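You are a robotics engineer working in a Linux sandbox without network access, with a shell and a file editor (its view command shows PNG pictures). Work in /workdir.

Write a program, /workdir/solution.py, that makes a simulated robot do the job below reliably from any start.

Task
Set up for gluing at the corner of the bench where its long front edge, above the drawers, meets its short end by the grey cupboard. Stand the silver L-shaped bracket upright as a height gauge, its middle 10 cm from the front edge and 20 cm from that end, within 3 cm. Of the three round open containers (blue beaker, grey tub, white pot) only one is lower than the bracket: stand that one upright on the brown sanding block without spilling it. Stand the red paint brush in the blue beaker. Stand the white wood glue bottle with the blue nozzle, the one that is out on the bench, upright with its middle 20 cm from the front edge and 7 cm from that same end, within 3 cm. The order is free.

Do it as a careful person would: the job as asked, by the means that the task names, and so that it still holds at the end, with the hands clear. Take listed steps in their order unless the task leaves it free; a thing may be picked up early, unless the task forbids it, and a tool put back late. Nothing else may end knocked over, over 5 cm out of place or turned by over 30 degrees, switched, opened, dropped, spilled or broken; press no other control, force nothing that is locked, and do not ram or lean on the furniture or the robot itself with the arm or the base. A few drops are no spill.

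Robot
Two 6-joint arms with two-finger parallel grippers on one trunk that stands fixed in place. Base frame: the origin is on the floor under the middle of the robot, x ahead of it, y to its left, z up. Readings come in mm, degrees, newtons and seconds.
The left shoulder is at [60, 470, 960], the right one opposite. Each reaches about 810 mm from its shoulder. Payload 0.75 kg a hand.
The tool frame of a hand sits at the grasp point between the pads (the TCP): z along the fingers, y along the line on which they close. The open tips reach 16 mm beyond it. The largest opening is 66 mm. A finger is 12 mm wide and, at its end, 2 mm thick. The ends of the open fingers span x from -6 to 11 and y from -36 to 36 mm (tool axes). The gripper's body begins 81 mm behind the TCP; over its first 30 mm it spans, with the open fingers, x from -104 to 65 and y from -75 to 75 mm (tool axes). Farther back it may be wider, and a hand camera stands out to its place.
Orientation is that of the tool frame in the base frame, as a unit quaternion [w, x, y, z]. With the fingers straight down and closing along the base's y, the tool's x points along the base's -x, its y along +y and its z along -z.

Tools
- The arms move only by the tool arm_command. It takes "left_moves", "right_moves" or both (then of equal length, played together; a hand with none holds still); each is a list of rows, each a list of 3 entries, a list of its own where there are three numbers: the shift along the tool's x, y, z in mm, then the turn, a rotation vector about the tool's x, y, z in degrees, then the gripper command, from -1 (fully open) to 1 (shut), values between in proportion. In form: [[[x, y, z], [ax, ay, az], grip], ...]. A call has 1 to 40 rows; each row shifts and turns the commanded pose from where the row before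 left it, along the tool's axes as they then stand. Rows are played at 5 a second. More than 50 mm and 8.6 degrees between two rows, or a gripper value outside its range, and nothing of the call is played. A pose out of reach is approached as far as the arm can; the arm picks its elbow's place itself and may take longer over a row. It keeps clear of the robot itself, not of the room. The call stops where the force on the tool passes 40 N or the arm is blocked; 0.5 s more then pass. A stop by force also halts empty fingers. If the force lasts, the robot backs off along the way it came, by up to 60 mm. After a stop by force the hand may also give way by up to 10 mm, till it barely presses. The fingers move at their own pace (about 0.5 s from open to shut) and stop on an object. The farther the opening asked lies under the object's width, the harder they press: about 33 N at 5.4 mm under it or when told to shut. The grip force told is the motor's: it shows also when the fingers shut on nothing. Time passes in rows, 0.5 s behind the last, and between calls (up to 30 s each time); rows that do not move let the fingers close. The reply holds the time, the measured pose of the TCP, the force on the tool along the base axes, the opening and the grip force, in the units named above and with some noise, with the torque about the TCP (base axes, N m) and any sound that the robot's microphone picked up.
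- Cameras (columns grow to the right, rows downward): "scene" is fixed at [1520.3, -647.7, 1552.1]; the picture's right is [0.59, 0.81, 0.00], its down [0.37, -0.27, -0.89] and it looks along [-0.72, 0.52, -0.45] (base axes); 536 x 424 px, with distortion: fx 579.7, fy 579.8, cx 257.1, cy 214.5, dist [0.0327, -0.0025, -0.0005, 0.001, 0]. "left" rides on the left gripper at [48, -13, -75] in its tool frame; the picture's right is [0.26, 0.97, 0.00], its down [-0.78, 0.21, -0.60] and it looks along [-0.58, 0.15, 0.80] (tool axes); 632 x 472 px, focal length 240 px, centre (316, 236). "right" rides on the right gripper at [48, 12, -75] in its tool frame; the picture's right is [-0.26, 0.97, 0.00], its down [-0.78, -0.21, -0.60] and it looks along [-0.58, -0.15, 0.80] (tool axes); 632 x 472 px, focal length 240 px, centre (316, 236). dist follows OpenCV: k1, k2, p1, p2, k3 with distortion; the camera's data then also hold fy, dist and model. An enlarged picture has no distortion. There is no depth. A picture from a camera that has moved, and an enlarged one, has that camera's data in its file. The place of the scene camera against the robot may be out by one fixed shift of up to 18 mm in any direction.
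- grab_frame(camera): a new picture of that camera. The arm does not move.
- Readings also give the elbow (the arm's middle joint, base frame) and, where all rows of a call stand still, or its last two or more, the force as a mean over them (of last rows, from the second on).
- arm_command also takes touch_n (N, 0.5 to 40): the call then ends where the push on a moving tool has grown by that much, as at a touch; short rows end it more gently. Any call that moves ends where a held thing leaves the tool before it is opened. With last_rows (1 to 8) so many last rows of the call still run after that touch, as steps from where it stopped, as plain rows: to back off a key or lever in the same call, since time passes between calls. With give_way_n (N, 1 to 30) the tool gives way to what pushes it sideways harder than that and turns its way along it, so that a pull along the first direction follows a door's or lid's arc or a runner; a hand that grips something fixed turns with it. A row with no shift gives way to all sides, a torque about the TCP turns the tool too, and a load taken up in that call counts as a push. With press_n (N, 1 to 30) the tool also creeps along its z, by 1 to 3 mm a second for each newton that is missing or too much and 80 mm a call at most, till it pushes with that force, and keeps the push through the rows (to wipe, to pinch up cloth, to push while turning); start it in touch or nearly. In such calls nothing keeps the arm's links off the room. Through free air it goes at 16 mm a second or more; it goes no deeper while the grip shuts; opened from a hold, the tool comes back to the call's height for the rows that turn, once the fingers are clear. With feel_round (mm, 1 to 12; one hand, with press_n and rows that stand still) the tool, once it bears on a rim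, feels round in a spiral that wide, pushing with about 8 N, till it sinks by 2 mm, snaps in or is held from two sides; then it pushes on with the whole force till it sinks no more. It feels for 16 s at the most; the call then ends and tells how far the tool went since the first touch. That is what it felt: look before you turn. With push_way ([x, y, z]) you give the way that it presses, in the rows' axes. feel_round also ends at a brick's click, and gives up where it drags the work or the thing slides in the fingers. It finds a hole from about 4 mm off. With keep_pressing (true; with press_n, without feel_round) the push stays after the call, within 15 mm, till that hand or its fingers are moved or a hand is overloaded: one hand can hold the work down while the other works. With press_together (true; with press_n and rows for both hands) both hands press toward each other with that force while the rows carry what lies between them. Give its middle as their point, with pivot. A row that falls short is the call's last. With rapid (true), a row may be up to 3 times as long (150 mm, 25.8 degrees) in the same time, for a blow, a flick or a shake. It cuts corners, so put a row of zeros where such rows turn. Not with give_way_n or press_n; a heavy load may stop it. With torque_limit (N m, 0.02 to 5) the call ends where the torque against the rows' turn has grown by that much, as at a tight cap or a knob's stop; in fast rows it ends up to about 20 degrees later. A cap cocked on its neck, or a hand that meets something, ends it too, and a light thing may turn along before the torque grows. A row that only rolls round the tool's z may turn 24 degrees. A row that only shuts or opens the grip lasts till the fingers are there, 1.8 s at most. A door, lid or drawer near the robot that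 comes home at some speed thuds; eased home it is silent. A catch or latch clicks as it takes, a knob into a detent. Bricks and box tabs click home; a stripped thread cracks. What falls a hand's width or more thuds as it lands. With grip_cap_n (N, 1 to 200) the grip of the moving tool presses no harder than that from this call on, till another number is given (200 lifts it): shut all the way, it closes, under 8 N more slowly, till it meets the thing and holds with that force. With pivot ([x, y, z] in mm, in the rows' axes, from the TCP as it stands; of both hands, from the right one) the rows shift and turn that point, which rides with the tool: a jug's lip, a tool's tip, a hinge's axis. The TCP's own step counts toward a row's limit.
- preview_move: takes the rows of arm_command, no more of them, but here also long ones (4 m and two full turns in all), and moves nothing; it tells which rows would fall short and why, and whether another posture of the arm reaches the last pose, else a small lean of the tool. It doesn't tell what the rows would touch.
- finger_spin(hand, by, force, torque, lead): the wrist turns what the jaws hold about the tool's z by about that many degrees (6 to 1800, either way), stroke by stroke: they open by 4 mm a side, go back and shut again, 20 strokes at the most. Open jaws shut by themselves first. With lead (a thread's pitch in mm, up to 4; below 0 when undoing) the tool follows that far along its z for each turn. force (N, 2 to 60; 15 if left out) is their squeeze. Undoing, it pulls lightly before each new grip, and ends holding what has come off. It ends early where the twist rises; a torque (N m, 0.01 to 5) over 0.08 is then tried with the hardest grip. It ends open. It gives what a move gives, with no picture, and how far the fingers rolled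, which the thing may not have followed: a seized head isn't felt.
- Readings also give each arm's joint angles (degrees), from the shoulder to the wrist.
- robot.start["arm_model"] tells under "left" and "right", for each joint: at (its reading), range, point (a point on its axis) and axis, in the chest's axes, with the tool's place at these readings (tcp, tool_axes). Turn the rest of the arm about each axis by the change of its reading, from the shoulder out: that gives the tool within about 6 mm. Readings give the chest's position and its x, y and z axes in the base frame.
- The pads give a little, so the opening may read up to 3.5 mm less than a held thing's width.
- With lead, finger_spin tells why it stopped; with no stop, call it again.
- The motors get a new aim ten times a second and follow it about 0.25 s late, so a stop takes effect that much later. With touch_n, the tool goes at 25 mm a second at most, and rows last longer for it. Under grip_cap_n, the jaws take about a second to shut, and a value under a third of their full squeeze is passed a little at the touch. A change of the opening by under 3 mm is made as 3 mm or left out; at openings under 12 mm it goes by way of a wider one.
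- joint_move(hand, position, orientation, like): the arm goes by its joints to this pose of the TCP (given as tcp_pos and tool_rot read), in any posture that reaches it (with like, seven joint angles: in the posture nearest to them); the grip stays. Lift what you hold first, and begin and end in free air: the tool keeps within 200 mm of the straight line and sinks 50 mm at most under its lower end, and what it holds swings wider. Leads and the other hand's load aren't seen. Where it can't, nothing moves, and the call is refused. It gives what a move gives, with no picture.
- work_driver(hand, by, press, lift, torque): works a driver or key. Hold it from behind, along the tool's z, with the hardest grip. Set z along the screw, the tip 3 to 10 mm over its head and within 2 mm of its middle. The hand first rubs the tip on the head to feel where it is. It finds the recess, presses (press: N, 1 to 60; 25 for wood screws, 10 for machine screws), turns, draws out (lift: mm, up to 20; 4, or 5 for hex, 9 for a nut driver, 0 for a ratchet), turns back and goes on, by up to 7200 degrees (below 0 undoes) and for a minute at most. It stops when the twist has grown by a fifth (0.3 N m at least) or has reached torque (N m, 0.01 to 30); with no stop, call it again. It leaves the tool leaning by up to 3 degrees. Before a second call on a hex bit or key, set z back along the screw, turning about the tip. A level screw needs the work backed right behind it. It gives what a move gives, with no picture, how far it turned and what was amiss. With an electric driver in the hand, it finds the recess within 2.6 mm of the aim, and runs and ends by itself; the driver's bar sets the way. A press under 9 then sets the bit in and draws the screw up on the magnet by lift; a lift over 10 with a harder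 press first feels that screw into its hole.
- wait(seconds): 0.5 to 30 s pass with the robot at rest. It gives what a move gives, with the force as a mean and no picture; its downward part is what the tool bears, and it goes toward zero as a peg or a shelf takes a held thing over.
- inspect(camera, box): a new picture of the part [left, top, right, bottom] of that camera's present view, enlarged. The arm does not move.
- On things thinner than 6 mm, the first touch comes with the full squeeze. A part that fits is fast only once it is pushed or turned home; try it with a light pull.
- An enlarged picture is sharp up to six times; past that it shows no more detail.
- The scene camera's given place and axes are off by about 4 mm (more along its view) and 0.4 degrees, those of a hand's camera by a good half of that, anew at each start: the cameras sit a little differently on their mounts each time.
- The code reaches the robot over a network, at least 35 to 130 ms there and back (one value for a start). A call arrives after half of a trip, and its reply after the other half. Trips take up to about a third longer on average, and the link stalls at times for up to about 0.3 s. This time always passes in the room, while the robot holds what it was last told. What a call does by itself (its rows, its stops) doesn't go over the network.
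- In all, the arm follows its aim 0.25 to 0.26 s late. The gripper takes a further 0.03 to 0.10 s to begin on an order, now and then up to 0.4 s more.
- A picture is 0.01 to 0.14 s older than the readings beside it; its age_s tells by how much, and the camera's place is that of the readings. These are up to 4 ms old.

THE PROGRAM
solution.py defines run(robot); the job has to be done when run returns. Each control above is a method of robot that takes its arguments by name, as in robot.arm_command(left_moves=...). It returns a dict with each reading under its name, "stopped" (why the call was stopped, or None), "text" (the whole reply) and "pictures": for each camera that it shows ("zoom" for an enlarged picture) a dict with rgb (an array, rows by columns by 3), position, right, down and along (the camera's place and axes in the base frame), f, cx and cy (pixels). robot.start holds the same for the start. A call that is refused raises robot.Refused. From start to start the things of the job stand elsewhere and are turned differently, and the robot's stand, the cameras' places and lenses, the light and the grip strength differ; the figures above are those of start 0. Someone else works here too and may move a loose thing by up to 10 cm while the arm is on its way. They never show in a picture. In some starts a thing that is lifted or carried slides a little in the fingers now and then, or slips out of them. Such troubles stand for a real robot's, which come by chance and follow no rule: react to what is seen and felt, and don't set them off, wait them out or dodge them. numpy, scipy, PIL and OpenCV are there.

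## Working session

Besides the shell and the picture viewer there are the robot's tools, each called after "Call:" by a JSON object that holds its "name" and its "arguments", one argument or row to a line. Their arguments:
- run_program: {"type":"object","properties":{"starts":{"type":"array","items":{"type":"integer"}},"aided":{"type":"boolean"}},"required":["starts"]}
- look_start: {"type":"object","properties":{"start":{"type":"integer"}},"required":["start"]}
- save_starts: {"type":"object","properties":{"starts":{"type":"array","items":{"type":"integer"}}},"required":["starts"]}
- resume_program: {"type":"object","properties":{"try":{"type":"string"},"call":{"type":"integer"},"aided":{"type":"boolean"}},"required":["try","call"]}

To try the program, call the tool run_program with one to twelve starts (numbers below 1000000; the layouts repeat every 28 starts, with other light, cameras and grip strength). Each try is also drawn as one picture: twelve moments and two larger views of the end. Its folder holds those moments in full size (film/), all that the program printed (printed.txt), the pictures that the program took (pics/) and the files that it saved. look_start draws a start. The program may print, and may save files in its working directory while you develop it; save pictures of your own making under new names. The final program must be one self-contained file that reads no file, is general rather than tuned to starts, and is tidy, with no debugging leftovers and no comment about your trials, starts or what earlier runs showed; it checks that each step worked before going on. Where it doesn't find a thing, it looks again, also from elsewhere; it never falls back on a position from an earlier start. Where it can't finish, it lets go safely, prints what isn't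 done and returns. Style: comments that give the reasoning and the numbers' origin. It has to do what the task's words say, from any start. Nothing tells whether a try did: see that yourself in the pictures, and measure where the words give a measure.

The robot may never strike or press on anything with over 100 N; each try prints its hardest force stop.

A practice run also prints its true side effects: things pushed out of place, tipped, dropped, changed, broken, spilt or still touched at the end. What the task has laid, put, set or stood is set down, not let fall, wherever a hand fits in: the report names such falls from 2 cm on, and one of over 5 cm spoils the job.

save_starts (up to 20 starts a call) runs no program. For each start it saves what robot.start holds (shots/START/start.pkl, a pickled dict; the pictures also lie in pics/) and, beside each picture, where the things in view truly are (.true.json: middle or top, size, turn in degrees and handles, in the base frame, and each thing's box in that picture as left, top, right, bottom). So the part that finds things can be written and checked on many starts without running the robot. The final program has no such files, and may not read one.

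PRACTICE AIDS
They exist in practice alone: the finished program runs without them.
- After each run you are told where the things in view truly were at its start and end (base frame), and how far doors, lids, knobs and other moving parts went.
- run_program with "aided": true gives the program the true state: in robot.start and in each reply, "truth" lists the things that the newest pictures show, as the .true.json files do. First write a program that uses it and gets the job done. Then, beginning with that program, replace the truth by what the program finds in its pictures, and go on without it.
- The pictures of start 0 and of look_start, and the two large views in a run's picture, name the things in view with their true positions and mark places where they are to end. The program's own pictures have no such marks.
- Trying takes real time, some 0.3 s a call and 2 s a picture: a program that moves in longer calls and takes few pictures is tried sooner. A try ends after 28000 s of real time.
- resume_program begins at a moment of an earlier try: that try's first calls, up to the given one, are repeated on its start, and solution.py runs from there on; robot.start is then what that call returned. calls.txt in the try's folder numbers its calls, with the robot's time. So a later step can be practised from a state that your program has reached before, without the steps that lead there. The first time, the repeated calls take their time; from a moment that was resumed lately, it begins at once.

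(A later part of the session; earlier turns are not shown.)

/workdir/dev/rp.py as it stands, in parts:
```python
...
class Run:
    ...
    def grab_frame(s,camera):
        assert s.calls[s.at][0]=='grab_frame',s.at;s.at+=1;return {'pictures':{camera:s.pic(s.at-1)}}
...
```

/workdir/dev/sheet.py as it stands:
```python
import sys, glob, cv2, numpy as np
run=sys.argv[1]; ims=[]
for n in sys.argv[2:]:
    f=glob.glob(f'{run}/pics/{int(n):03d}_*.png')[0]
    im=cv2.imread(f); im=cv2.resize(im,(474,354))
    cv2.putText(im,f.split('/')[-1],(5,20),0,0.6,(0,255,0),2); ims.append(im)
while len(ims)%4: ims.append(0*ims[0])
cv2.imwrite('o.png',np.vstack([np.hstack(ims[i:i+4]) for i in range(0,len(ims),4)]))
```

```bash
cd /workdir; cat src/g_scene.py; cat src/f_plan.py
```

```text
# ---------------------------------------------------------------- keeping track

# Tool poses (x, y, z, heading, tilt, roll) for looking round. They were chosen to show the
# corner from all sides and to bend every joint differently, which the calibration needs.
# All keep the hand 35 mm above the tallest thing. Each arm waits and watches at its last.
SURVEY = {
    "left": [(612, 315, 1120, -70, 50, 90), (530, 330, 1085, -90, 10, 40), (370, 10, 1090, 10, 50, 190),
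             (410, 100, 1115, 30, 60, -170), (350, 170, 1090, -90, 20, -130), (540, 220, 1110, -70, 70, -120),
             (500, 400, 1190, -70, 60, -160)],
    "right": [(452, -62, 1110, -20, 60, -200), (574, -174, 1110, 80, 50, 40), (410, -100, 1090, 70, 10, 80),
              (570, -450, 1290, 40, 60, 160), (550, -330, 1140, 80, 60, -140)],
}
TALLEST = 180.0  # the bottle is 176 mm high
TILES = [158, 150, 474, 386], [20, 0, 336, 236], [296, 0, 612, 236]  # the picture's parts beside the fingers

# Limits for a fit's merit. The right pose rates 0.45 to 1.1, or down to 0.2 if it is mostly hidden.
# Bare wood stays under 0.1, and a look-alike or a part of the thing under 0.5.
POOR, CLEAR = 0.16, 0.5
GLIMPSE = 0.4  # less than this part of a view tells nothing


class Moved(Trouble):
    """A thing was not where it had been seen, and has been found nearby."""


class Fit(NamedTuple):
    pose: np.ndarray
    merit: float
    seen: float

    @property
    def weight(self):
        """The merit, less for a mere glimpse."""
        return self.merit * self.seen / (self.seen + 0.3)


class Scene:
    """Where the bench and the things are."""

    def __init__(self, link, arms, things):
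        self.arms, self.things = arms, things
        self.eyes = Eyes(link, arms)
        self.bench, self.doubts = None, Counter()

    def shown(self, thing, pose, sight):
        """The thing's marks for one sight, each with its weight: none if hidden, little if seen end-on."""
        eye = sight.eye_from(pose)
        groups = thing.marks(eye)
        marks = np.vstack([group[:, :3] for group in groups])
        lengths = np.linalg.norm(eye - marks, axis=1, keepdims=True)
        rays = (eye - marks) / lengths
        probes = carry(pose, marks + np.minimum(np.arange(4, lengths.max(), 6)[:, None, None], lengths) * rays)
        gaps = [apart(np.pad(probes, ((0, 0), (0, 0), (0, 1))), sight.view.other_arm) - 8] + [
            other.gap(probes) for other in self.things.values() if other is not thing and other.pose is not None]
        weights = 1.0 * (np.min(gaps, axis=(0, 1)) > 0) * sight.sees(carry(pose[None], marks))[0]
        edges = len(groups[0])
        weights[:edges] *= np.linalg.norm(np.cross(rays[:edges], groups[0][:, 3:]), axis=1)
        if not thing.period:  # from low down, the far half of a rim is hidden or falls on the near half
            rim = marks[:len(thing.edges), :2]
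            weights[:len(rim)] *= (rim @ eye[:2] > (rim**2).sum(1)) | (rays[:len(rim), 2] > 0.2)
        if thing.name == "brush":  # seen along its length, the varnish only mirrors the room
            weights[edges:] *= 1 - rays[edges:, 0] ** 2
        if thing.name == "bracket" and eye[0] < -30:  # the plate hides the foot from behind
            at_plate = marks + rays * (-28.7 - marks[:, :1]) / np.minimum(rays[:, :1], -0.01)
            weights *= (marks[:, 0] < -27) | (abs(at_plate[:, 1]) > 21) | (at_plate[:, 2] > 61)
        if thing.name == "pot":  # the glue, 13 mm under the rim, shows only through the mouth
            at_rim = marks[:, :2] + rays[:, :2] * 13 / np.maximum(rays[:, 2:], 0.01)
            weights *= (abs(marks[:, 2] - GLUE) > 0.01) | (np.hypot(*at_rim.T) < 31)
        return list(zip(groups, np.split(weights, np.cumsum([len(group) for group in groups])[:-1])))

    def refit(self, thing, pose, sights, spread=None, frame=None, **options):
        """The best pose near a guess, with its merit and in how many views' worth it was seen.

        Unless told otherwise, a thing that rests level stays level, and one that leans is free.
        """
        if spread is None and is_level(pose):
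            spread, frame = (3, 3, 0, 0, 0, 2 * bool(thing.period)), shift(*pose[:3, 3])
        elif spread is None:
            spread = 4, 4, 4, 20, 8, 8
        shown = [self.shown(thing, pose, sight) for sight in sights]
        pose = polish(thing, pose, sights, np.array(spread, float), shown, frame, **options)
        total, count = rate(thing, pose[None], sights, True, shown)
        log('   fit', thing.name, np.round([total[0, 0] / (count[0, 0] + 1e-9), (total[1, 0] + .07) / (count[1, 0] + .1)], 2), count[0].round(2))
        return Fit(pose, merit(total, count)[0], count[0, 0])

    def seek(self, thing, sights, everywhere=True):
        """The best fit for a thing, or None.

        It is sought where it was, then standing as far round as someone may have moved it, and
        then, if asked, all over the reachable bench and in every way that it may have fallen.
        """
        places = carry(self.bench, spots(np.arange(0, 680, 5), np.arange(0, 540, 5), [0]))
        for other in self.things.values():
            if other is not thing and other.pose is not None and thing.name != "brush":  # that may lie on top
                taken = other.gap(places + (0, 0, 15)) < 8
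                if (thing.name, other.name) == ("pot", "block"):
                    places[taken, 2] += BLOCK
                else:
                    places = places[~taken]
        fits, searches, away = [], [], np.zeros(len(places))
        if thing.pose is not None:
            away = np.linalg.norm(places[:, :2] - thing.pose[:2, 3], axis=1)
            fits = [self.refit(thing, thing.pose, sights)]
            searches = [(places[away < 150], (0, 0))]  # 100 mm, and room for its colour lying off its middle
        if everywhere:  # the cap of a toppled bottle lands its own length away
            searches += [(places, (0, 0))] + [(places[away < 300], stance) for stance in FALLEN.get(thing.name, [])]
        for area, stance in searches:
            if len(area) and not any(fit.weight > CLEAR for fit in fits):
                fits += [self.refit(thing, pose, sights) for pose in search(thing, area, sights, thing.stance(*stance))]
        least = 0.42 if thing.name == "bracket" else 0.3  # only the bracket has look-alikes
        return max((fit for fit in fits if fit.weight > least), default=None,
                   key=lambda fit: fit.weight + 0.1 * (fit.pose[2, 2] > 0.9999))  # standing is likelier

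    def find_all(self, views):
        """Find whatever is not in a hand, in views from all round."""
        sights = [Sight(view) for view in views]
        if self.bench is None:
            self.bench = find_corner(sights, self.eyes.wood)
        for thing in self.things.values():
            if all(arm.held is not thing for arm in self.arms):
                fit = self.seek(thing, sights)
                thing.pose, thing.lost = fit.pose if fit else thing.pose, not fit

    def look(self, focus):
        """Look with both hands, closely at one thing, and check every thing that is in sight."""
        for arm in self.arms:
            if arm.held:
                arm.held.pose = arm.pose @ arm.grip
        middle = carry(focus.pose, focus.balls()[:, :3]).mean(0)
        sights = [Sight(self.eyes.shoot(arm, at=middle)) for arm in self.arms]
        for arm in self.arms:
            if arm.held:
                self.check_hold(arm, sights)
        moved = []
        for thing in self.things.values():
            if thing.lost or any(arm.held is thing for arm in self.arms):
                continue
            fit = self.refit(thing, thing.pose, sights)
            if fit.seen < GLIMPSE:
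                continue
            near = np.linalg.norm((fit.pose - thing.pose)[:3, 3]) < 10  # within sight's scatter
            there = fit.merit > POOR and (near or thing is not focus)
            # A weak fit may be one by chance, so it stands only if no place round about fits much better.
            # Things in the background are often half hidden, and get more benefit of the doubt.
            rival = None if there and fit.merit > CLEAR else self.seek(thing, sights, everywhere=False)
            if rival and (not there or rival.weight > (1.4 if thing is focus else 2) * fit.weight):
                log('   refound', thing.name, twist_between(thing.pose, rival.pose).round(1))
                thing.pose = rival.pose
                moved.append(thing.name)
                continue
            if there:
                thing.pose = fit.pose if thing is focus else thing.pose
                continue
            self.doubts[thing] += 1  # if one in the background is doubted over and over, the view is at fault
            log('   DOUBT', thing.name)
            if thing is focus or self.doubts[thing] < 3:
                raise Trouble(f"the {thing.name} is no longer seen in its place")
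        if moved:
            raise Moved(f"the {' and the '.join(moved)} has moved")

    def check_hold(self, arm, sights):
        """Measure how a thing sits in the fingers; it may have turned or slid."""
        thing, tool = arm.held, arm.pose
        if arm.opening < GRIPS[thing.name].narrowest:
            raise Trouble(f"the {thing.name} has slipped out")
        pivot = shift(*(tool - thing.pose)[:3, 3]) @ thing.pose
        # Between the pads it can shift two ways and turn one, and by more than a close fit would find.
        turns = np.cumsum([4, 5, 6, 7, 8, 10, 12, 14, 15, 15])
        x, z, turn = grid(np.arange(-28, 29, 4), np.arange(-28, 29, 4), np.r_[0, turns, -turns])
        poses = tool @ shift(x, 0, z) @ spin(1, turn) @ arm.grip
        shown = [self.shown(thing, thing.pose, sight) for sight in sights]
        guess = poses[promise(*rate(thing, poses, sights, False, shown)).argmax()]
        fit, other = (self.refit(thing, pose, sights, (3, 1.5, 3, 3, 5, 3), tool, stiffness=0.012)
                      for pose in (thing.pose, guess))
        if fit.seen < 0.3:
            return
        if other.weight > 1.25 * fit.weight:  # along a camera's line of sight, small gains come by chance
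            fit = other
        log('   in hand', twist_between(thing.pose, fit.pose).round(1), 'gap', thing.gap(pivot[:3, 3], fit.pose))
        if fit.merit < POOR or thing.gap(tool[:3, 3] + 8 * tool[:3, 2], fit.pose) > 10:
            raise Trouble(f"the {thing.name} is not in the hand as it should be")
        # Fits scatter by some 3 mm and 4 degrees, so a small change counts only in part.
        change = twist_between(pivot, fit.pose @ np.linalg.solve(thing.pose, pivot))
        slid = np.linalg.norm(change[:3]) > 7 or np.linalg.norm(change[3:]) > 10
        thing.pose = fit.pose if slid else pivot @ screw(0.5 * change) @ np.linalg.solve(pivot, thing.pose)
        arm.grip = np.linalg.solve(tool, thing.pose)
        if slid:
            raise Moved(f"the {thing.name} has slid in the fingers")


# ---------------------------------------------------------------- planning

BACK = 70.0  # a hand comes and leaves straight along its fingers over this length, a container's width
LIFT = 20.0  # things travel this low where they can, so that one which slips hardly falls


class Blocked(Trouble):
    """There is no free grip, place or way; nothing has moved."""


def apart(a, b):
    """For each ball of a (... x n x 4), its distance from the nearest ball of b (m x 4)."""
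    square = (a[..., :3] ** 2).sum(-1)[..., None] + (b[:, :3] ** 2).sum(-1) - 2 * a[..., :3] @ b[:, :3].T
    return (np.sqrt(np.maximum(square, 0)) - b[:, 3]).min(-1) - a[..., 3]


class Planner:
    """Rates postures by reach and by room, and finds ways between them."""

    def __init__(self, scene):
        self.scene, self.arms, self.things = scene, scene.arms, scene.things
        self.floor = BENCH  # raised while it is not known what stands where

    def room(self, arm, q, opening, load=None, spare=(), alone=False):
        """How far an arm keeps from everything else, in each of the postures q (n x 6).

        load is a thing with its pose in the tool frame. The fingers may come close
        to the things in `spare`. With `alone` the other arm is taken to be out of the way.
        """
        balls = arm.balls(q, opening)
        body = np.arange(18, balls.shape[1])
        if load:
            balls = np.concatenate([balls, placed(arm.chain.tool(q) @ load[1], load[0].balls())], 1)
        is_body = np.isin(np.arange(balls.shape[1]), body)
        room = balls[..., 2] - balls[..., 3] - self.floor + 12 * ~is_body  # fingers and load may touch the bench
        for thing in self.things.values():
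            if thing.pose is not None and thing is not arm.held and not (load and thing is load[0]):
                gap = thing.gap(balls[..., :3]) - balls[..., 3]
                room = np.minimum(room, np.where(is_body | (thing not in spare), gap, 99))
        if not alone:
            room = np.minimum(room, apart(balls, self.arms[arm is self.arms[0]].balls()))
        return room.min(1)

    def cost(self, arm, poses, opening, least=3.0, **options):
        """What speaks against each tool pose: strained joints, and less than 20 mm of room."""
        q = arm.chain.joints(poses).reshape(-1, 6)
        cost = Chain.strain(q)
        able = np.flatnonzero(cost < NEVER)
        for part in np.array_split(able, len(able) // 1000 + 1) if len(able) else ():
            room = self.room(arm, q[part], opening, **options)
            cost[part] += (np.maximum(20 - room, 0) / 10) ** 2 + NEVER * (room < least)
        return cost.reshape(poses.shape[:-2])

    def cost_in(self, arm, poses, opening, **options):
        """The same for the straight way in to each pose, or out of it."""
        return np.max([self.cost(arm, poses @ shift(z=-back), opening, **options) for back in (0, 30, BACK)], axis=0)

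    def risk(self, thing, poses):
        """What speaks against carrying a thing there, with an eye to where it would fall.

        It should be low, but not scrape; well inside the bench's edges; in front of the board and
        the tools, which begin 425 mm behind the front edge; and not over the open pot or the light bracket.
        """
        along, behind, height = np.moveaxis(carry(np.linalg.inv(self.scene.bench), poses[..., :3, 3]), -1, 0)
        risk = (np.maximum(height - LIFT, 0) / 40 + (np.maximum(LIFT - height, 0) / 4) ** 2
                + (np.maximum(45 - np.minimum(along, behind), 0) / 15) ** 2 + (np.maximum(behind - 425, 0) / 10) ** 2)
        for name, scale in ("pot", 50), ("bracket", 90):
            other = self.things[name]
            if other is not thing and other.pose is not None:
                beside = np.linalg.norm((poses - other.pose)[..., :2, 3], axis=-1)
                risk += (np.maximum(130 - beside, 0) / scale) ** 2 * (height > 45)
        return risk

    def route(self, arm, start, goal, spread, joints=lambda points: points):
        """A smooth path of joint angles between two points of any space that `joints` maps to them.

        It is a Bezier curve whose three inner control points are found by random steps. It keeps
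        10 mm from everything, and 30 mm where it can, as the soft arm may stray by 25 mm.
        """
        if not np.isfinite(goal).all():
            raise Blocked(f"the {arm.side} arm does not reach there")
        load = (arm.held, arm.grip) if arm.held else None
        random = np.random.default_rng(int(arm.link.state["clock"]))

        def curves(bends, t):
            t = t[:, None]
            weights = np.hstack([4 * t * (1 - t) ** 3, 6 * t**2 * (1 - t) ** 2, 4 * t**3 * (1 - t)])
            q = joints(start + t * (goal - start) + weights @ bends)
            known = np.nan_to_num(q)
            return q, known, self.room(arm, known.reshape(-1, 6), arm.opening, load).reshape(q.shape[:-1])

        best, fine, tested = np.zeros((3, len(start))), np.linspace(0, 1, 151), np.arange(0, 151, 6)
        room = curves(best, fine[[0, -1]])[2]
        need = np.minimum(10, np.minimum(room[0] + 15 * fine, room[1] + 15 * (1 - fine)) - 2)  # the ends may be tight
        for _ in range(5):
            for scale in (1, 1, 0.6, 0.4, 0.25, 0.15):
                steps = random.normal(size=(60, 3, len(start))) + random.normal(size=(60, 1, len(start)))
                bends = best + scale * spread * steps * random.random((60, 1, 1))
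                bends[0] = best
                q, known, room = curves(bends, fine[tested])
                tools = arm.chain.tool(known)
                toll = (1 + np.minimum(Chain.strain(q), 10) + (np.maximum(30 - room, 0) / 12) ** 2
                        + (self.risk(arm.held, tools @ arm.grip) if load else 0))
                lengths = strides(tools) + 0.3 * abs(np.diff(known, axis=1)).max(-1)
                cost = (lengths * (toll[:, 1:] + toll[:, :-1])).sum(1) + 300 * (
                    np.maximum(need[tested] + 2 - room, 0) + 5 * (Chain.strain(q) >= NEVER)).sum(1)
                best = bends[cost.argmin()]
                if cost.argmin() == 0 and room[0].min() > 30 and np.isfinite(q[0]).all() and not load:
                    break
            q, _, room = curves(best, fine)
            bad = ~np.isfinite(q).all(1) | (room < need)
            if not bad.any() and abs(np.diff(q, axis=0)).max() < 8:
                return q
            tested = np.union1d(tested, np.flatnonzero(bad)[::2])  # a tight spot lay between the tested ones
            log('  route', np.isfinite(q).all(), abs(np.diff(q, axis=0)).max().round(), room[::10].round().astype(int), room[-1].round(), (room < need).nonzero()[0], Chain.strain(q).max().round(1))
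        raise Blocked(f"no free way for the {arm.side} arm")
```

```bash
cd /workdir; python3 dev/sheet.py runs/032_start3012 172 206 208 213 215 218 220 223 225 230 232 243
```

```text
(no output)
```

View /workdir/o.png

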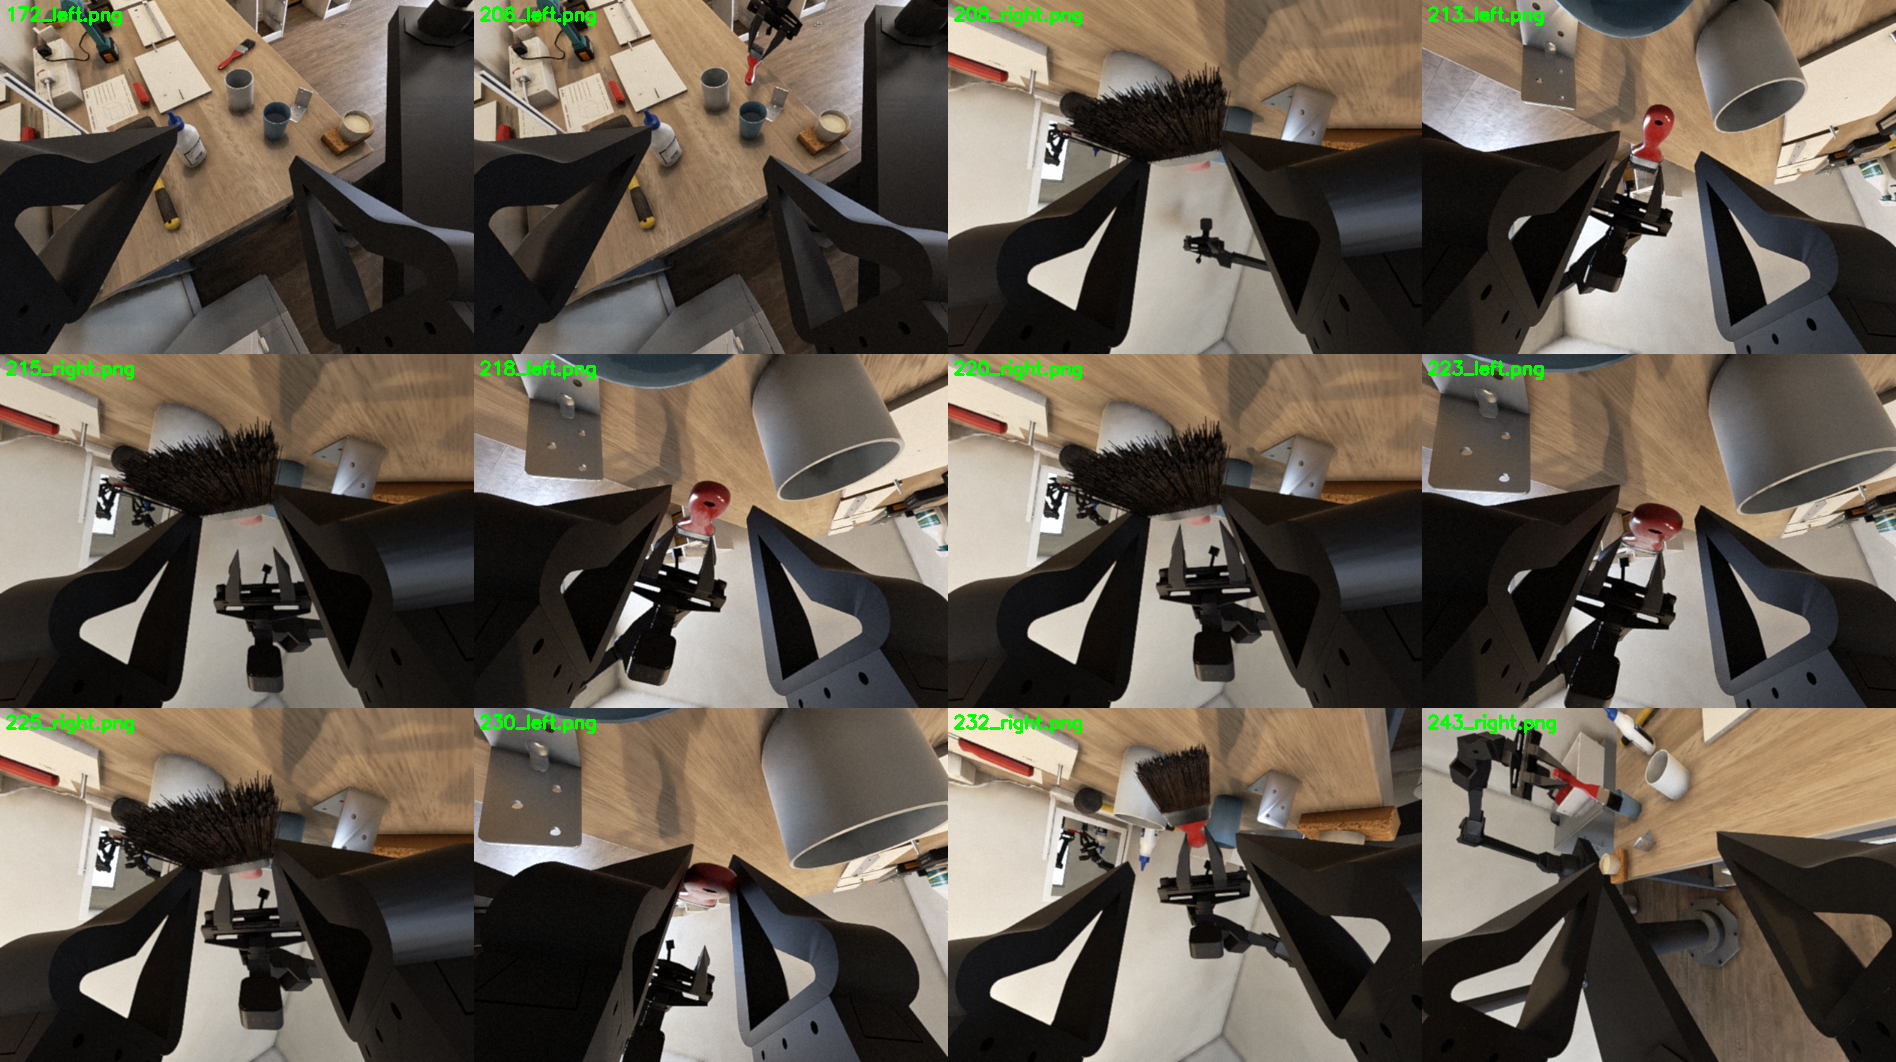

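```bash
cd /workdir
cat > solution.py <<'E'
def run(robot):
    r = robot.grab_frame(camera="scene")
    r2 = robot.grab_frame(camera="right")
    for s in (r, r2):
        for t in s.get("truth", []):
            if any(w in str(t.get("name", "")) for w in ("beaker", "brush")):
                print({k: v for k, v in t.items() if k not in ("box",)})
    print(r["clock"], r["left_tcp_pos"], r["left_tool_rot"], r["left_grip_width"])
E
```

```text
(no output)
```

Call:
{"name": "resume_program", "arguments": {
  "try": "032_start3012",
  "call": 214,
  "aided": true
}}

```text
start 3012: the program crashed; ended at 283 s after 2 calls; force stops 0; side effects: glue brush is still touched; picture: runs/033_start3012/film.png
truly, at the start (base frame, mm): angle bracket middle [525.0, 313.0, 880.0], turned 110.0 degrees; workbench top top [1168.0, -246.0, 850.0], turned -135.0 degrees; glue pot middle [378.0, 192.0, 870.0], turned -37.0 degrees; sanding block middle [325.0, 91.0, 865.0], turned 47.0 degrees; paint brush middle [709.0, -168.0, 857.0], turned -113.0 degrees; water beaker middle [508.0, 119.0, 890.0], turned 46.0 degrees; glue bottle middle [689.0, 250.0, 937.0], turned 73.0 degrees; drawer box right wheel middle [416.0, 577.0, 842.0], turned to 0.0 degrees (shut 0.0, open 360.0)
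truly, at the end (base frame, mm): angle bracket middle [462.0, 35.0, 880.0], turned 74.0 degrees; workbench top top [1168.0, -246.0, 850.0], turned -135.0 degrees; glue pot middle [324.0, 91.0, 900.0], turned -40.0 degrees; sanding block middle [325.0, 91.0, 865.0], turned 47.0 degrees; paint brush middle [543.0, -42.0, 935.0], turned -86.0 degrees; water beaker middle [508.0, 119.0, 890.0], turned 46.0 degrees; glue bottle middle [689.0, 250.0, 937.0], turned 73.0 degrees; glue tub middle [629.0, 35.0, 893.0], turned -135.0 degrees; bolted drawer front middle [899.0, -27.0, 856.0], turned -44.0 degrees; rubber mallet middle [776.0, 323.0, 879.0], turned -45.0 degrees; left bench drawer middle [831.0, -187.0, 729.0], slid to 0.0 (shut 0.0, open 380.0); cross-head screwdriver middle [986.0, 53.0, 863.0], turned 138.0 degrees
truly, parts that move: drawer box right wheel turns from 0 (shut) to 360 (open) degrees: 0 at the start, 0 to 0 on the way, 0 at the end; mirror panel turns from 0 (shut) to 50 (open) degrees: 0 at the start, 0 to 0 on the way, 0 at the end; mirror light key slides from 0 (shut) to 3 (open) mm: -0 at the start, -0 to -0 on the way, -0 at the end; left bench drawer slides from 0 (shut) to 380 (open) mm: 0 at the start, 0 to 0 on the way, 0 at the end
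{'name': 'paint brush', 'centre': [543.0, -42.0, 935.0], 'size': [176.0, 41.0, 13.0], 'yaw': -86.0, 'tilt': 25, 'foot_top_z': [910.0, 961.0], 'handles': [[540.0, 9.0, 942.0]]}
{'name': 'water beaker', 'centre': [508.0, 119.0, 890.0], 'size': [68.0, 66.0, 80.0], 'yaw': 46.0, 'tilt': 0, 'foot_top_z': [850.0, 930.0]}
{'name': 'paint brush', 'centre': [543.0, -42.0, 935.0], 'size': [176.0, 41.0, 13.0], 'yaw': -86.0, 'tilt': 25, 'foot_top_z': [910.0, 961.0], 'handles': [[540.0, 9.0, 941.0]]}
{'name': 'water beaker', 'centre': [508.0, 119.0, 890.0], 'size': [68.0, 66.0, 80.0], 'yaw': 46.0, 'tilt': 0, 'foot_top_z': [850.0, 930.0]}
Traceback (most recent call last):
  File "solution.py", line 8, in run
    print(r["clock"], r["left_tcp_pos"], r["left_tool_rot"], r["left_grip_width"])
          ~^^^^^^^^^
KeyError: 'clock'
```

```bash
cd /workdir; cat > solution.py <<'E'
def run(robot):
    s = robot.start
    print(s.get("clock"), s.get("left_tcp_pos"), s.get("left_tool_rot"), s.get("left_grip_width"), s.get("left_joint angles"))
    r = robot.grab_frame(camera="scene")
    r2 = robot.grab_frame(camera="right")
    for t in r2.get("truth", []):
        if any(w in str(t.get("name", "")) for w in ("beaker", "paint brush")):
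            print({k: v for k, v in t.items() if k not in ("box",)})
E
```

```text
(no output)
```

Call:
{"name": "resume_program", "arguments": {
  "try": "032_start3012",
  "call": 215,
  "aided": true
}}

```text
start 3012: the program ran to its end; ended at 292 s after 2 calls; force stops 0; side effects: glue brush is still touched; picture: runs/034_start3012/film.png
truly, at the start (base frame, mm): angle bracket middle [525.0, 313.0, 880.0], turned 110.0 degrees; workbench top top [1168.0, -246.0, 850.0], turned -135.0 degrees; glue pot middle [378.0, 192.0, 870.0], turned -37.0 degrees; sanding block middle [325.0, 91.0, 865.0], turned 47.0 degrees; paint brush middle [709.0, -168.0, 857.0], turned -113.0 degrees; water beaker middle [508.0, 119.0, 890.0], turned 46.0 degrees; glue bottle middle [689.0, 250.0, 937.0], turned 73.0 degrees; drawer box right wheel middle [416.0, 577.0, 842.0], turned to 0.0 degrees (shut 0.0, open 360.0)
truly, at the end (base frame, mm): angle bracket middle [462.0, 35.0, 880.0], turned 74.0 degrees; workbench top top [1168.0, -246.0, 850.0], turned -135.0 degrees; glue pot middle [324.0, 91.0, 900.0], turned -40.0 degrees; sanding block middle [325.0, 91.0, 865.0], turned 47.0 degrees; paint brush middle [494.0, 100.0, 1006.0], turned 12.0 degrees; water beaker middle [508.0, 139.0, 890.0], turned 54.0 degrees; glue bottle middle [689.0, 250.0, 937.0], turned 73.0 degrees; glue tub middle [629.0, 35.0, 893.0], turned -135.0 degrees; rubber mallet middle [776.0, 323.0, 879.0], turned -45.0 degrees
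truly, parts that move: drawer box right wheel turns from 0 (shut) to 360 (open) degrees: 0 at the start, 0 to 0 on the way, 0 at the end; left bench drawer slides from 0 (shut) to 380 (open) mm: 0 at the start, 0 to 0 on the way, 0 at the end
291.7 [490.0, 96.4, 1074.0] [0.217, 0.698, -0.613, 0.301] 21.8 [30.9, 21.6, 0.0, 68.0, 34.4, 61.9, 119.4]
{'name': 'paint brush', 'centre': [494.0, 100.0, 1006.0], 'size': [176.0, 41.0, 13.0], 'yaw': 12.0, 'tilt': 89, 'foot_top_z': [917.0, 1095.0], 'handles': [[490.0, 99.0, 1057.0]]}
{'name': 'water beaker', 'centre': [508.0, 139.0, 890.0], 'size': [68.0, 66.0, 80.0], 'yaw': 54.0, 'tilt': 0, 'foot_top_z': [850.0, 930.0]}
```

```bash
cd /workdir; cp sol_final2.py solution.py; cat src/c_arm.py; sed -n 283,328p src/h_job.py
```

```text
# ---------------------------------------------------------------- the arms

OPEN = 66.0  # widest opening
TIP = 16.0  # the finger tips lie this far beyond the TCP


def hand_balls(opening):
    """Balls (x, y, z, radius; tool frame) that cover a hand. The first 18 are the fingers.

    The sizes come from the robot's description and from side views of a hand.
    """
    balls = [(x, side * (opening / 2 + y), z, r) for side in (-1, 1)
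             for xs, y, z, r in (((-4, 4), 1.5, 13.5, 2.5), ((-6, 6), 5.5, -1, 5), ((-11, 11), 12, -20, 8),
                                 ((-17, 17), 18, -44, 11), ((0,), 19, -62, 17)) for x in xs]
    balls += [(x, y, -90, 17) for x in (-10, 10) for y in (-60, -20, 20, 60)]  # rail
    balls += [(48, y, -79, 15) for y in (-12, 12)]  # camera
    balls += [(-90, y, -115, 27) for y in (-8, 8)] + [(-50, 0, -120, 18)]  # box across from it
    balls += [(-12, 0, -120, 32), (0, 0, -160, 36), (0, 0, -200, 38)]  # motor and wrist
    return np.array(balls, float)


def placed(pose, balls):
    """Balls given in a pose's frame (or in each of many), in the base frame."""
    centres = carry(pose, balls[:, :3])
    return np.concatenate([centres, np.broadcast_to(balls[:, 3:], centres.shape[:-1] + (1,))], -1)


def strides(tools):
    """How far a hand goes from each pose to the next: its farthest-going part, so turns count too."""
    marks = carry(tools, [(0, 0, 0), (0, 0, -200), (-170, 0, -90), (0, 170, -90)])
    return np.linalg.norm(np.diff(marks, axis=-3), axis=-1).max(-1)


class Arm:
    """One arm, moved along paths of true joint angles.

    The readings are off by a fixed angle at each joint, and the camera sits a little off its
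    mount. `error` holds those twelve numbers; Eyes works them out from pictures.
    """

    def __init__(self, link, side):
        self.link, self.side = link, side
        self.chain = Chain(side, link.state)
        self.error = np.zeros(12)
        self.asked = self.opened = OPEN  # the opening last ordered, and the one before the last grip
        self.held, self.grip = None, None  # the thing in the hand, and its pose in the tool frame
        self.troubles = 0.0  # how much has gone wrong since it was gripped
        self.wood = None  # the bench's colour in this hand's camera
        self.forget_aim()

    def forget_aim(self):
        """The aim is never told: take it to lie in the middle of each joint's friction."""
        self.way = np.zeros(6)
        self.aim = self.reading() + self.lead(self.reading(), self.way)

    def lead(self, q, way):
        """Friction lead for a way between -1 and 1."""
        ahead, back = self.chain.lead(q, np.ones(6)), self.chain.lead(q, -np.ones(6))
        return (ahead + back) / 2 + way * (ahead - back) / 2

    def reading(self):
        """Joint angles as read; the TCP reading refines their 0.1 degree steps."""
        q = np.delete(self.link.state[self.side + "_joint angles"], 2)
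        miss = self.link.state[self.side + "_tcp_pos"] - self.chain.tool(q)[:3, 3]
        return q + np.linalg.lstsq(self.chain.jacobian(q)[:3], miss, rcond=0.15)[0]

    @property
    def q(self):
        return self.reading() + self.error[:6]

    @property
    def pose(self):
        return self.chain.tool(self.q)

    @property
    def opening(self):
        return self.link.state[self.side + "_grip_width"]

    def balls(self, q=None, opening=None):
        """Balls that cover hand and forearm in the base frame: as they stand, or in other postures."""
        frames = self.chain.frames(self.q if q is None else q)
        forearm = np.array([(0, 0, z, 36) for z in range(50, 300, 50)], float)
        return np.concatenate([placed(frames[-1], hand_balls(self.opening if opening is None else opening)),
                               placed(frames[2], forearm)], -2)

    def play(self, rows, **options):
        """Send rows, 40 a call at most. Any stop is a trouble: a bump, a block, or a thing slipping out."""
        for first in range(0, len(rows), 40):
            self.link.state = self.link.robot.arm_command(
                **{self.side + "_moves": rows[first:first + 40]}, **options)
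            if self.link.state["stopped"]:
                self.forget_aim()
                raise Trouble(f"{self.side} arm stopped: {self.link.state['stopped']}")

    def row(self, twist=np.zeros(6)):
        return [twist[:3].tolist(), twist[3:].tolist(), float(1 - 2 * self.asked / OPEN)]

    def set_jaws(self, opening, **options):
        """Open or shut; the second row gives the fingers time to get there."""
        self.asked = opening
        self.play([self.row(), self.row()], **options)

    def drive(self, points, eagerness=1.0):
        """One row for each set of joint angles, with the aim leading by each joint's friction."""
        q = self.q
        origin = self.aim - q - self.lead(q, self.way)
        turning = q.copy()  # where each joint was farthest along its present way
        rows = []
        for point in points:
            turns = (abs(point - turning) > 0.07) & ((point - turning) * self.way <= 0)
            self.way = np.where(turns, np.sign(point - turning) * eagerness, self.way)
            turning = np.where((point - turning) * self.way > 0, point, turning)
            aim = origin + point + self.lead(point, self.way)
            size = twist_between(self.chain.tool(self.aim), self.chain.tool(aim))
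            # A row may shift 50 mm and turn 8.6 degrees at most.
            parts = int(max(np.linalg.norm(size[:3]) / 47, np.linalg.norm(size[3:]) / 8)) + 1
            poses = self.chain.tool(np.linspace(self.aim, aim, parts + 1))
            rows += [self.row(twist_between(a, b)) for a, b in zip(poses, poses[1:])]
            self.aim = aim
        self.play(rows)

    def follow(self, path, pace=30.0):
        """Run a path of joint angles, easing in and out, at up to `pace` mm a row."""
        path = np.vstack([self.q, path])
        along = np.r_[0, np.cumsum(strides(self.chain.tool(path)) + 1e-6)]
        count = max(2, int(np.ceil(along[-1] / pace * np.pi / 2)))
        at = along[-1] * (1 - np.cos(np.pi * np.arange(1, count + 1) / count)) / 2
        self.drive(np.array([np.interp(at, along, column) for column in path.T]).T)

    def settle(self, pose, within=3.0, tries=4, point=(0, 0, 0)):
        """Nudge the joints till the tool is at the pose, as measured at a point of the tool frame.

        An error across the jaws counts double. The sticky shoulder and elbow are asked for
        little, and less still where they would have to turn back; the wrist makes up for them.
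        """
        weights = np.array([1, 2, 1, 1, 1, 1.0])
        for _ in range(tries):
            q, now = self.q, self.pose
            miss = weights * twist_between(now @ shift(*point), pose @ shift(*point))
            if np.linalg.norm(miss[:3]) <= within and np.linalg.norm(miss[3:]) < 3:
                return
            slope = np.kron(np.eye(2), now[:3, :3].T) @ self.chain.jacobian(q)
            slope[:3] += np.radians(np.cross(slope[3:].T, point).T)
            slope *= weights[:, None]
            step = np.zeros(6)
            for _ in range(3):
                reluctance = np.where(step * self.way < 0, [1.5, 6, 3, 0.5, 0.5, 0.3], [1.5, 2, 1.5, 0.5, 0.5, 0.3])
                step = np.linalg.solve(slope.T @ slope + np.diag(reluctance**2), slope.T @ miss)
            self.drive([q + step], eagerness=0.8)  # rather short than past: a second turn would hunt

    def line(self, start, goal):
        """Joint angles along the straight way between two poses."""
        twist = twist_between(start, goal)
        count = int(max(np.linalg.norm(twist[:3]) / 8, np.linalg.norm(twist[3:]) / 4)) + 1
        return self.chain.joints(np.array([start @ screw(twist * k / count) for k in range(1, count + 1)]))

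    def slide(self, goal, pace=12.0):
        """Go straight to a pose nearby. A joint that would jump tells of the wrist turning over."""
        path = self.line(self.pose, goal)
        if not np.isfinite(path).all() or abs(np.diff(np.vstack([self.q, path]), axis=0)).max() > 45:
            raise Trouble(f"the {self.side} arm cannot go straight there")
        self.follow(path, pace)


class Link:
    """The robot and its newest readings."""

    def __init__(self, robot):
        self.robot, self.state = robot, robot.start
        self.failures = Trouble, robot.Refused, ValueError, cv2.error  # the last two: a fit with nothing to go by
            ends = np.broadcast_arrays(*self.level_way(thing.pose, poses))
            way = self.level_joints(arm, grip, np.linspace(*ends, 12))
            steps = np.nan_to_num(abs(np.diff(way, axis=0)).max((0, 2)), nan=360)
            costs = costs + Chain.strain(way[1:-1]).max(0) / 2 + (steps / 25) ** 2 + NEVER * (steps > 60)
        return (costs + self.plan.cost(arm, shift(z=LIFT) @ poses @ grip, opening, load=(thing, np.linalg.inv(grip)))
                + self.plan.cost_in(arm, poses @ grip, opening, spare=[thing, self.support(thing.name)]))

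    def carry_to(self, arm, pose):
        """Bring the held thing to LIFT above a pose; one that is upright stays so all the way."""
        grip = np.linalg.inv(arm.grip)
        if stands(arm.held):
            start, goals = self.level_way(arm.held.pose, pose[None])
            arm.follow(self.plan.route(arm, start, goals[0], np.array([60, 60, 40, 20.0]),
                                       partial(self.level_joints, arm, grip)), 18)
        else:
            self.travel(arm, shift(z=LIFT) @ pose @ grip)

    def put(self, arm, places, support=None):
        """Set the held thing down at the best of the poses that `places()` lists with their costs."""
        thing = arm.held
        self.rest(self.other(arm))
        costs = self.varied(self.rate_places(thing, places(), arm, np.linalg.inv(arm.grip), arm.opened))
        if costs.min() >= NEVER:
            raise Blocked(f"no room to set the {thing.name} down")
        log('place', thing.name, costs.min().round(2))
        self.carry_to(arm, places()[0][costs.argmin()])
        self.scene.look(support or thing)
        pose = places()[0][costs.argmin()]
        goal = pose @ np.linalg.inv(arm.grip)
        arm.settle(shift(z=12) @ goal)
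        arm.slide(shift(z=-4) @ goal, 4)  # the soft joints make this a light touch
        log('  down', (arm.pose - goal)[:3, 3].round(1), self.link.state[arm.side + '_force'])
        thing.pose = shift(*(arm.pose - goal)[:2, 3]) @ pose
        self.let_go(arm)
        self.scene.look(thing)

    def move(self, thing, places, support=None):
        if not self.holder():
            self.pick(thing, lambda *how: self.rate_places(thing, places(), *how).min())
        self.put(self.holder(), places, support)

    def on_bench(self, from_front, from_end):
        """Poses round a place on the bench. Up to 18 of the 30 mm allowed may be spent on room."""
        off, way, yaw = grid([9, 18], np.radians(np.arange(0, 360, 60)), np.arange(0, 360, 15))
        off, way, yaw = np.r_[np.zeros(24), off], np.r_[np.zeros(24), way], np.r_[yaw[:24], yaw]
        poses = flat(from_end + off * np.cos(way), from_front + off * np.sin(way), yaw, 0)
```

```bash
cd /workdir; cat src/a_geom.py; cat dev/run_dev.py; cat build.sh final.sh; ls dev; ls runs | tail -60 | tr '\n' ' '
```

```text
"""Set up the corner of the bench for gluing.

The hand cameras first look over the bench from all round. The wood's grain, which these views
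share, gives the errors of the arms' readings; models of the things, fitted to edges and colours,
then give their poses. Bracket, pot, brush and bottle are moved in turn, each with a new look
before the grip, after the lift, before it is set down and after it is let go. Whenever a look or
a reading disagrees, the hands get clear, look again and plan anew.

Units are mm and degrees, in the base frame. A pose is a 4 x 4 matrix.
"""

from collections import Counter
from contextlib import suppress
from functools import partial
from typing import NamedTuple

import cv2
import numpy as np
from scipy.spatial.transform import Rotation

BENCH = 850.0  # height of the bench top above the floor
NEVER = 100.0  # a cost from which on a choice is ruled out


class Trouble(Exception):
    """A step did not work; the caller looks afresh and tries again."""


# ---------------------------------------------------------------- geometry

def spin(axis, degrees):
    """Pose (or array of poses) that turns about axis 0, 1 or 2."""
    a = np.radians(np.asarray(degrees, float))
    i, j = (axis + 1) % 3, (axis + 2) % 3
    pose = np.tile(np.eye(4), a.shape + (1, 1))
    pose[..., i, i] = pose[..., j, j] = np.cos(a)
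    pose[..., j, i] = np.sin(a)
    pose[..., i, j] = -np.sin(a)
    return pose


def shift(x=0.0, y=0.0, z=0.0):
    """Pose (or array of poses) that only shifts."""
    x, y, z = np.broadcast_arrays(x, y, z)
    pose = np.tile(np.eye(4), x.shape + (1, 1))
    pose[..., 0, 3], pose[..., 1, 3], pose[..., 2, 3] = x, y, z
    return pose


def screw(twist):
    """Pose (or array of poses) from a shift and a rotation vector."""
    pose = shift(*twist.T[:3])
    pose[..., :3, :3] = Rotation.from_rotvec(twist[..., 3:], degrees=True).as_matrix()
    return pose


def twist_between(a, b):
    """Shift and rotation vector from pose a to pose b, along a's axes."""
    step = np.linalg.solve(a, b)
    return np.r_[step[:3, 3], Rotation.from_matrix(step[:3, :3]).as_rotvec(degrees=True)]


def carry(pose, points):
    """Points (n x 3) given in a pose's frame, in the base frame."""
    return np.asarray(points) @ np.swapaxes(pose[..., :3, :3], -1, -2) + pose[..., None, :3, 3]


def flat(x, y, yaw=0.0, z=BENCH):
    """Pose of a thing that stands or lies level."""
    return shift(x, y, z) @ spin(2, yaw)


def pointing(heading, tilt, roll=0.0):
    """Fingers down, swung up by tilt toward heading; at roll 0 the camera is underneath."""
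    return spin(2, heading) @ spin(1, 180.0 - np.asarray(tilt, float)) @ spin(2, roll)


def bearing(vector):
    return np.degrees(np.arctan2(vector[..., 1], vector[..., 0]))


def is_level(pose):
    """Whether one of the pose's axes is plumb."""
    return abs(pose[2, :3]).max() > 0.9999


def wrap(degrees):
    return (degrees + 180.0) % 360.0 - 180.0


def grid(*ranges):
    """Every combination of the given values, as one flat array for each range."""
    return [g.ravel() for g in np.meshgrid(*ranges, indexing="ij")]


class Chain:
    """Kinematics of one arm. The lengths follow from robot.start["arm_model"]."""

    UPPER, CRANK, FORE, HAND = 305.94, 11.31, 300.0, 200.0

    def __init__(self, side, start):
        self.sign = 1.0 if side == "right" else -1.0  # the left arm's joints are mirrored
        self.shoulder = np.add(start["arm_model"][side]["point"][1], start["chest position"])

    def frames(self, q):
        """A frame on each of the six joints, then the tool's."""
        q = np.asarray(q, float)
        base = shift(*self.shoulder) @ spin(2, self.sign * q[..., 0])
        upper = base @ spin(1, q[..., 1] + self.CRANK)
        fore = upper @ shift(z=self.UPPER) @ spin(1, q[..., 2] - self.CRANK)
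        rolled = fore @ shift(z=self.FORE) @ spin(2, self.sign * q[..., 3])
        hand = rolled @ spin(1, q[..., 4])
        tool = hand @ spin(2, self.sign * q[..., 5]) @ shift(z=self.HAND)
        return base, upper, fore, rolled, hand, tool

    def tool(self, q):
        return self.frames(q)[-1]

    def jacobian(self, q):
        """The tool's shift and turn, along the base axes, for one degree of each joint."""
        frames = self.frames(q)
        columns = []
        for frame, k in zip(frames, (2, 1, 1, 2, 1, 2)):
            axis = frame[:3, k] * (self.sign if k == 2 else 1.0)
            columns.append(np.r_[np.radians(np.cross(axis, frames[-1][:3, 3] - frame[:3, 3])), axis])
        return np.array(columns).T

    def joints(self, pose):
        """Joint angles with the elbow up and the wrist bent forward; NaN out of reach."""
        wrist = pose[..., :3, 3] - self.HAND * pose[..., :3, 2] - self.shoulder
        out, high = np.hypot(wrist[..., 0], wrist[..., 1]), wrist[..., 2]
        cosine = (out**2 + high**2 - self.UPPER**2 - self.FORE**2) / (2 * self.UPPER * self.FORE)
        bend = np.arccos(np.where(abs(cosine) <= 1, cosine, np.nan))
        lean = np.degrees(np.arctan2(out, high) - np.arctan2(
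            self.FORE * np.sin(bend), self.UPPER + self.FORE * np.cos(bend)))
        bend = np.degrees(bend)
        rest = spin(1, -lean - bend) @ spin(2, -bearing(wrist)) @ pose
        return np.stack([self.sign * bearing(wrist), lean - self.CRANK, bend + self.CRANK,
                         self.sign * bearing(rest[..., :3, 2]),
                         np.degrees(np.arccos(np.clip(rest[..., 2, 2], -1, 1))),
                         self.sign * np.degrees(np.arctan2(rest[..., 2, 1], -rest[..., 2, 0]))], -1)

    def lead(self, q, way):
        """How far each joint's aim must run ahead to move it that way (+1 or -1) against friction.

        The figures are a moving joint's aim less its reading. The shoulder's friction grows with
        the load on it, so with the reach, and puts the tool up to 25 mm low when it lifts.
        """
        _, _, fore, _, hand, tool = self.frames(q)
        elbow, wrist, tip = (np.linalg.norm(f[:2, 3] - self.shoulder[:2]) for f in (fore, hand, tool))
        load = 1.5 * elbow / 300 + 1.45 * (wrist - elbow) / 300 + 0.25 * (tip - wrist) / 200
        return np.where(way > 0, [0.14, -0.2 * load, 0.0, 0.15, 0.2, 0.18],
                        [-0.14, -0.95 * load, -0.65, -0.15, -0.2, -0.18])

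    @staticmethod
    def strain(q):
        """0 in an easy posture, 1 or more at a limit, and huge beyond one or out of reach.

        The limits keep some degrees off the joints' ends, off the straight wrist (which would
        whirl) and off the straight elbow (where friction reads as a force near the 40 N stop).
        """
        low, high = np.array([-80, -50, 38, -150, 14, -168]), np.array([100, 66, 150, 150, 121, 168])
        room = np.nan_to_num(np.minimum(q - low, high - q) / [10, 8, 24, 40, 14, 15], nan=-5)
        return np.maximum(1 - room, 0) ** 2 @ [1, 1, 3, 1, 1, 1] + NEVER * (room < 0).any(-1)

import pickle,traceback,time
np.set_printoptions(suppress=True,linewidth=200)
LOG=open('log.txt','w')
class Rec:
    def __init__(s,robot):s.robot=robot;s.start=robot.start;s.Refused=robot.Refused;s.calls=[];s.truth={};s.clock=0
    def __getattr__(s,name):
        def call(**k):
            r=getattr(s.robot,name)(**k);s.clock=r.get('clock',s.clock)
            s.calls.append((name,k,{a:b for a,b in r.items() if a!='pictures'}))
            if r.get('stopped'):log('STOP',r['stopped'][:14],*[(r[s+'_force'],np.delete(r[s+'_joint angles'],2).round().astype(int).tolist()) for s in('left','right') if s+'_moves' in k])
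            for t in r.get('truth') or ():
                if 'centre' in t:s.truth[t['name']]=t
            return r
        return call
REC=None
EVENTS=[]
def log(*a):
    if a[0]=='TROUBLE':EVENTS.append('%d %s'%(len(REC.calls),str(a[2]).replace('stopped in row','').replace('the ','')[:48]))
    print(len(REC.calls),'%.0fs'%REC.clock,*a,file=LOG,flush=True)
def tell(job):
    log('KNOWN',*['%s %s'%(t.name[:3],'LOST' if t.lost else '%d,%d,%d/%d'%(*t.pose[:3,3],bearing(t.pose[:3,0]))+('' if t.pose[2,2]>.9999 else ' up%s'%t.pose[2,:3].round(2))) for t in job.things.values()])
LOOKS=[]
def hook(name):
    f=getattr(Scene,name)
    def g(self,arg,*a,**k):
        LOOKS.append(dict(kind=name,call=len(REC.calls),focus=getattr(arg,'name',None),bench=self.bench,poses={n:t.pose for n,t in self.things.items()},
            arms=[dict(error=a.error,wood=a.wood,held=a.held and a.held.name,grip=a.grip,opened=a.opened) for a in self.arms]))
        return f(self,arg,*a,**k)
    setattr(Scene,name,g)
hook('look');hook('find_all')
def run(robot):
    global REC
    REC=Rec(robot);job=Job(REC)
    try:
        job.work();print('done',[n for n in ORDER if job.done(n)])
        tell(job)
    except Exception as e:
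        log(traceback.format_exc());print(repr(e))
    pickle.dump(({a:b for a,b in robot.start.items() if a!='pictures'},REC.calls,LOOKS),open('calls.pkl','wb'))
cd /workdir; cat src/*.py dev/run_dev.py > solution.py
cd /workdir; cat src/*.py dev/final_run.py | grep -vE '^\s*(log|tell)\(' > solution.py
a.png
all.py
all.sh
alls.py
an1.py
an2.py
ba.py
base0.py
c1.py
c2.py
c3.py
c4.py
cams.py
conv7.py
design.py
design2.py
dips.py
disp.py
disp.sh
dispv.py
ed.py
f1.py
f2.py
fake.py
fake2.py
final_run.py
fitstat.py
gaps.py
h2.py
hold.py
holdrun.sh
holdsum.py
k0.py
kin0.py
lib.py
lint.py
m_right.png
m_scene.png
meas.py
mem.py
moves.py
off.py
p
pb.py
pb.sh
pbs.py
pv.py
reg0.py
reg1.py
rp.py
run_dev.py
run_survey.py
sabotage.py
sheet.py
show.py
t1.py
t10.py
t11.py
t12.py
t13.py
t2.py
t3.py
t4.py
t5.py
t6.py
t7.py
t8.py
t8s.py
t9.py
tab.py
tab2.py
tones.py
tones2.py
tr.py
v1.py
v2.py
021_start44 021_start47 021_start48 021_start51 021_start52 021_start53 022_start54 022_start55 022_start56 022_start57 022_start58 022_start59 022_start60 022_start61 022_start62 022_start63 023_start1000 023_start1001 023_start1002 023_start1003 023_start1004 023_start1005 023_start1006 023_start1007 023_start1008 023_start1009 024_start1001 024_start1004 030_start1004 030_start2001 030_start2002 030_start2013 030_start2052 030_start2075 030_start2090 030_start2091 030_start2097 030_start2098 031_start3000 031_start3001 031_start3002 031_start3003 031_start3004 031_start3005 031_start3006 031_start3007 031_start3008 031_start3009 032_start3011 032_start3012 032_start3013 032_start3016 032_start3017 032_start3018 032_start3019 032_start3023 032_start3024 032_start3025 033_start3012 034_start3012 
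```

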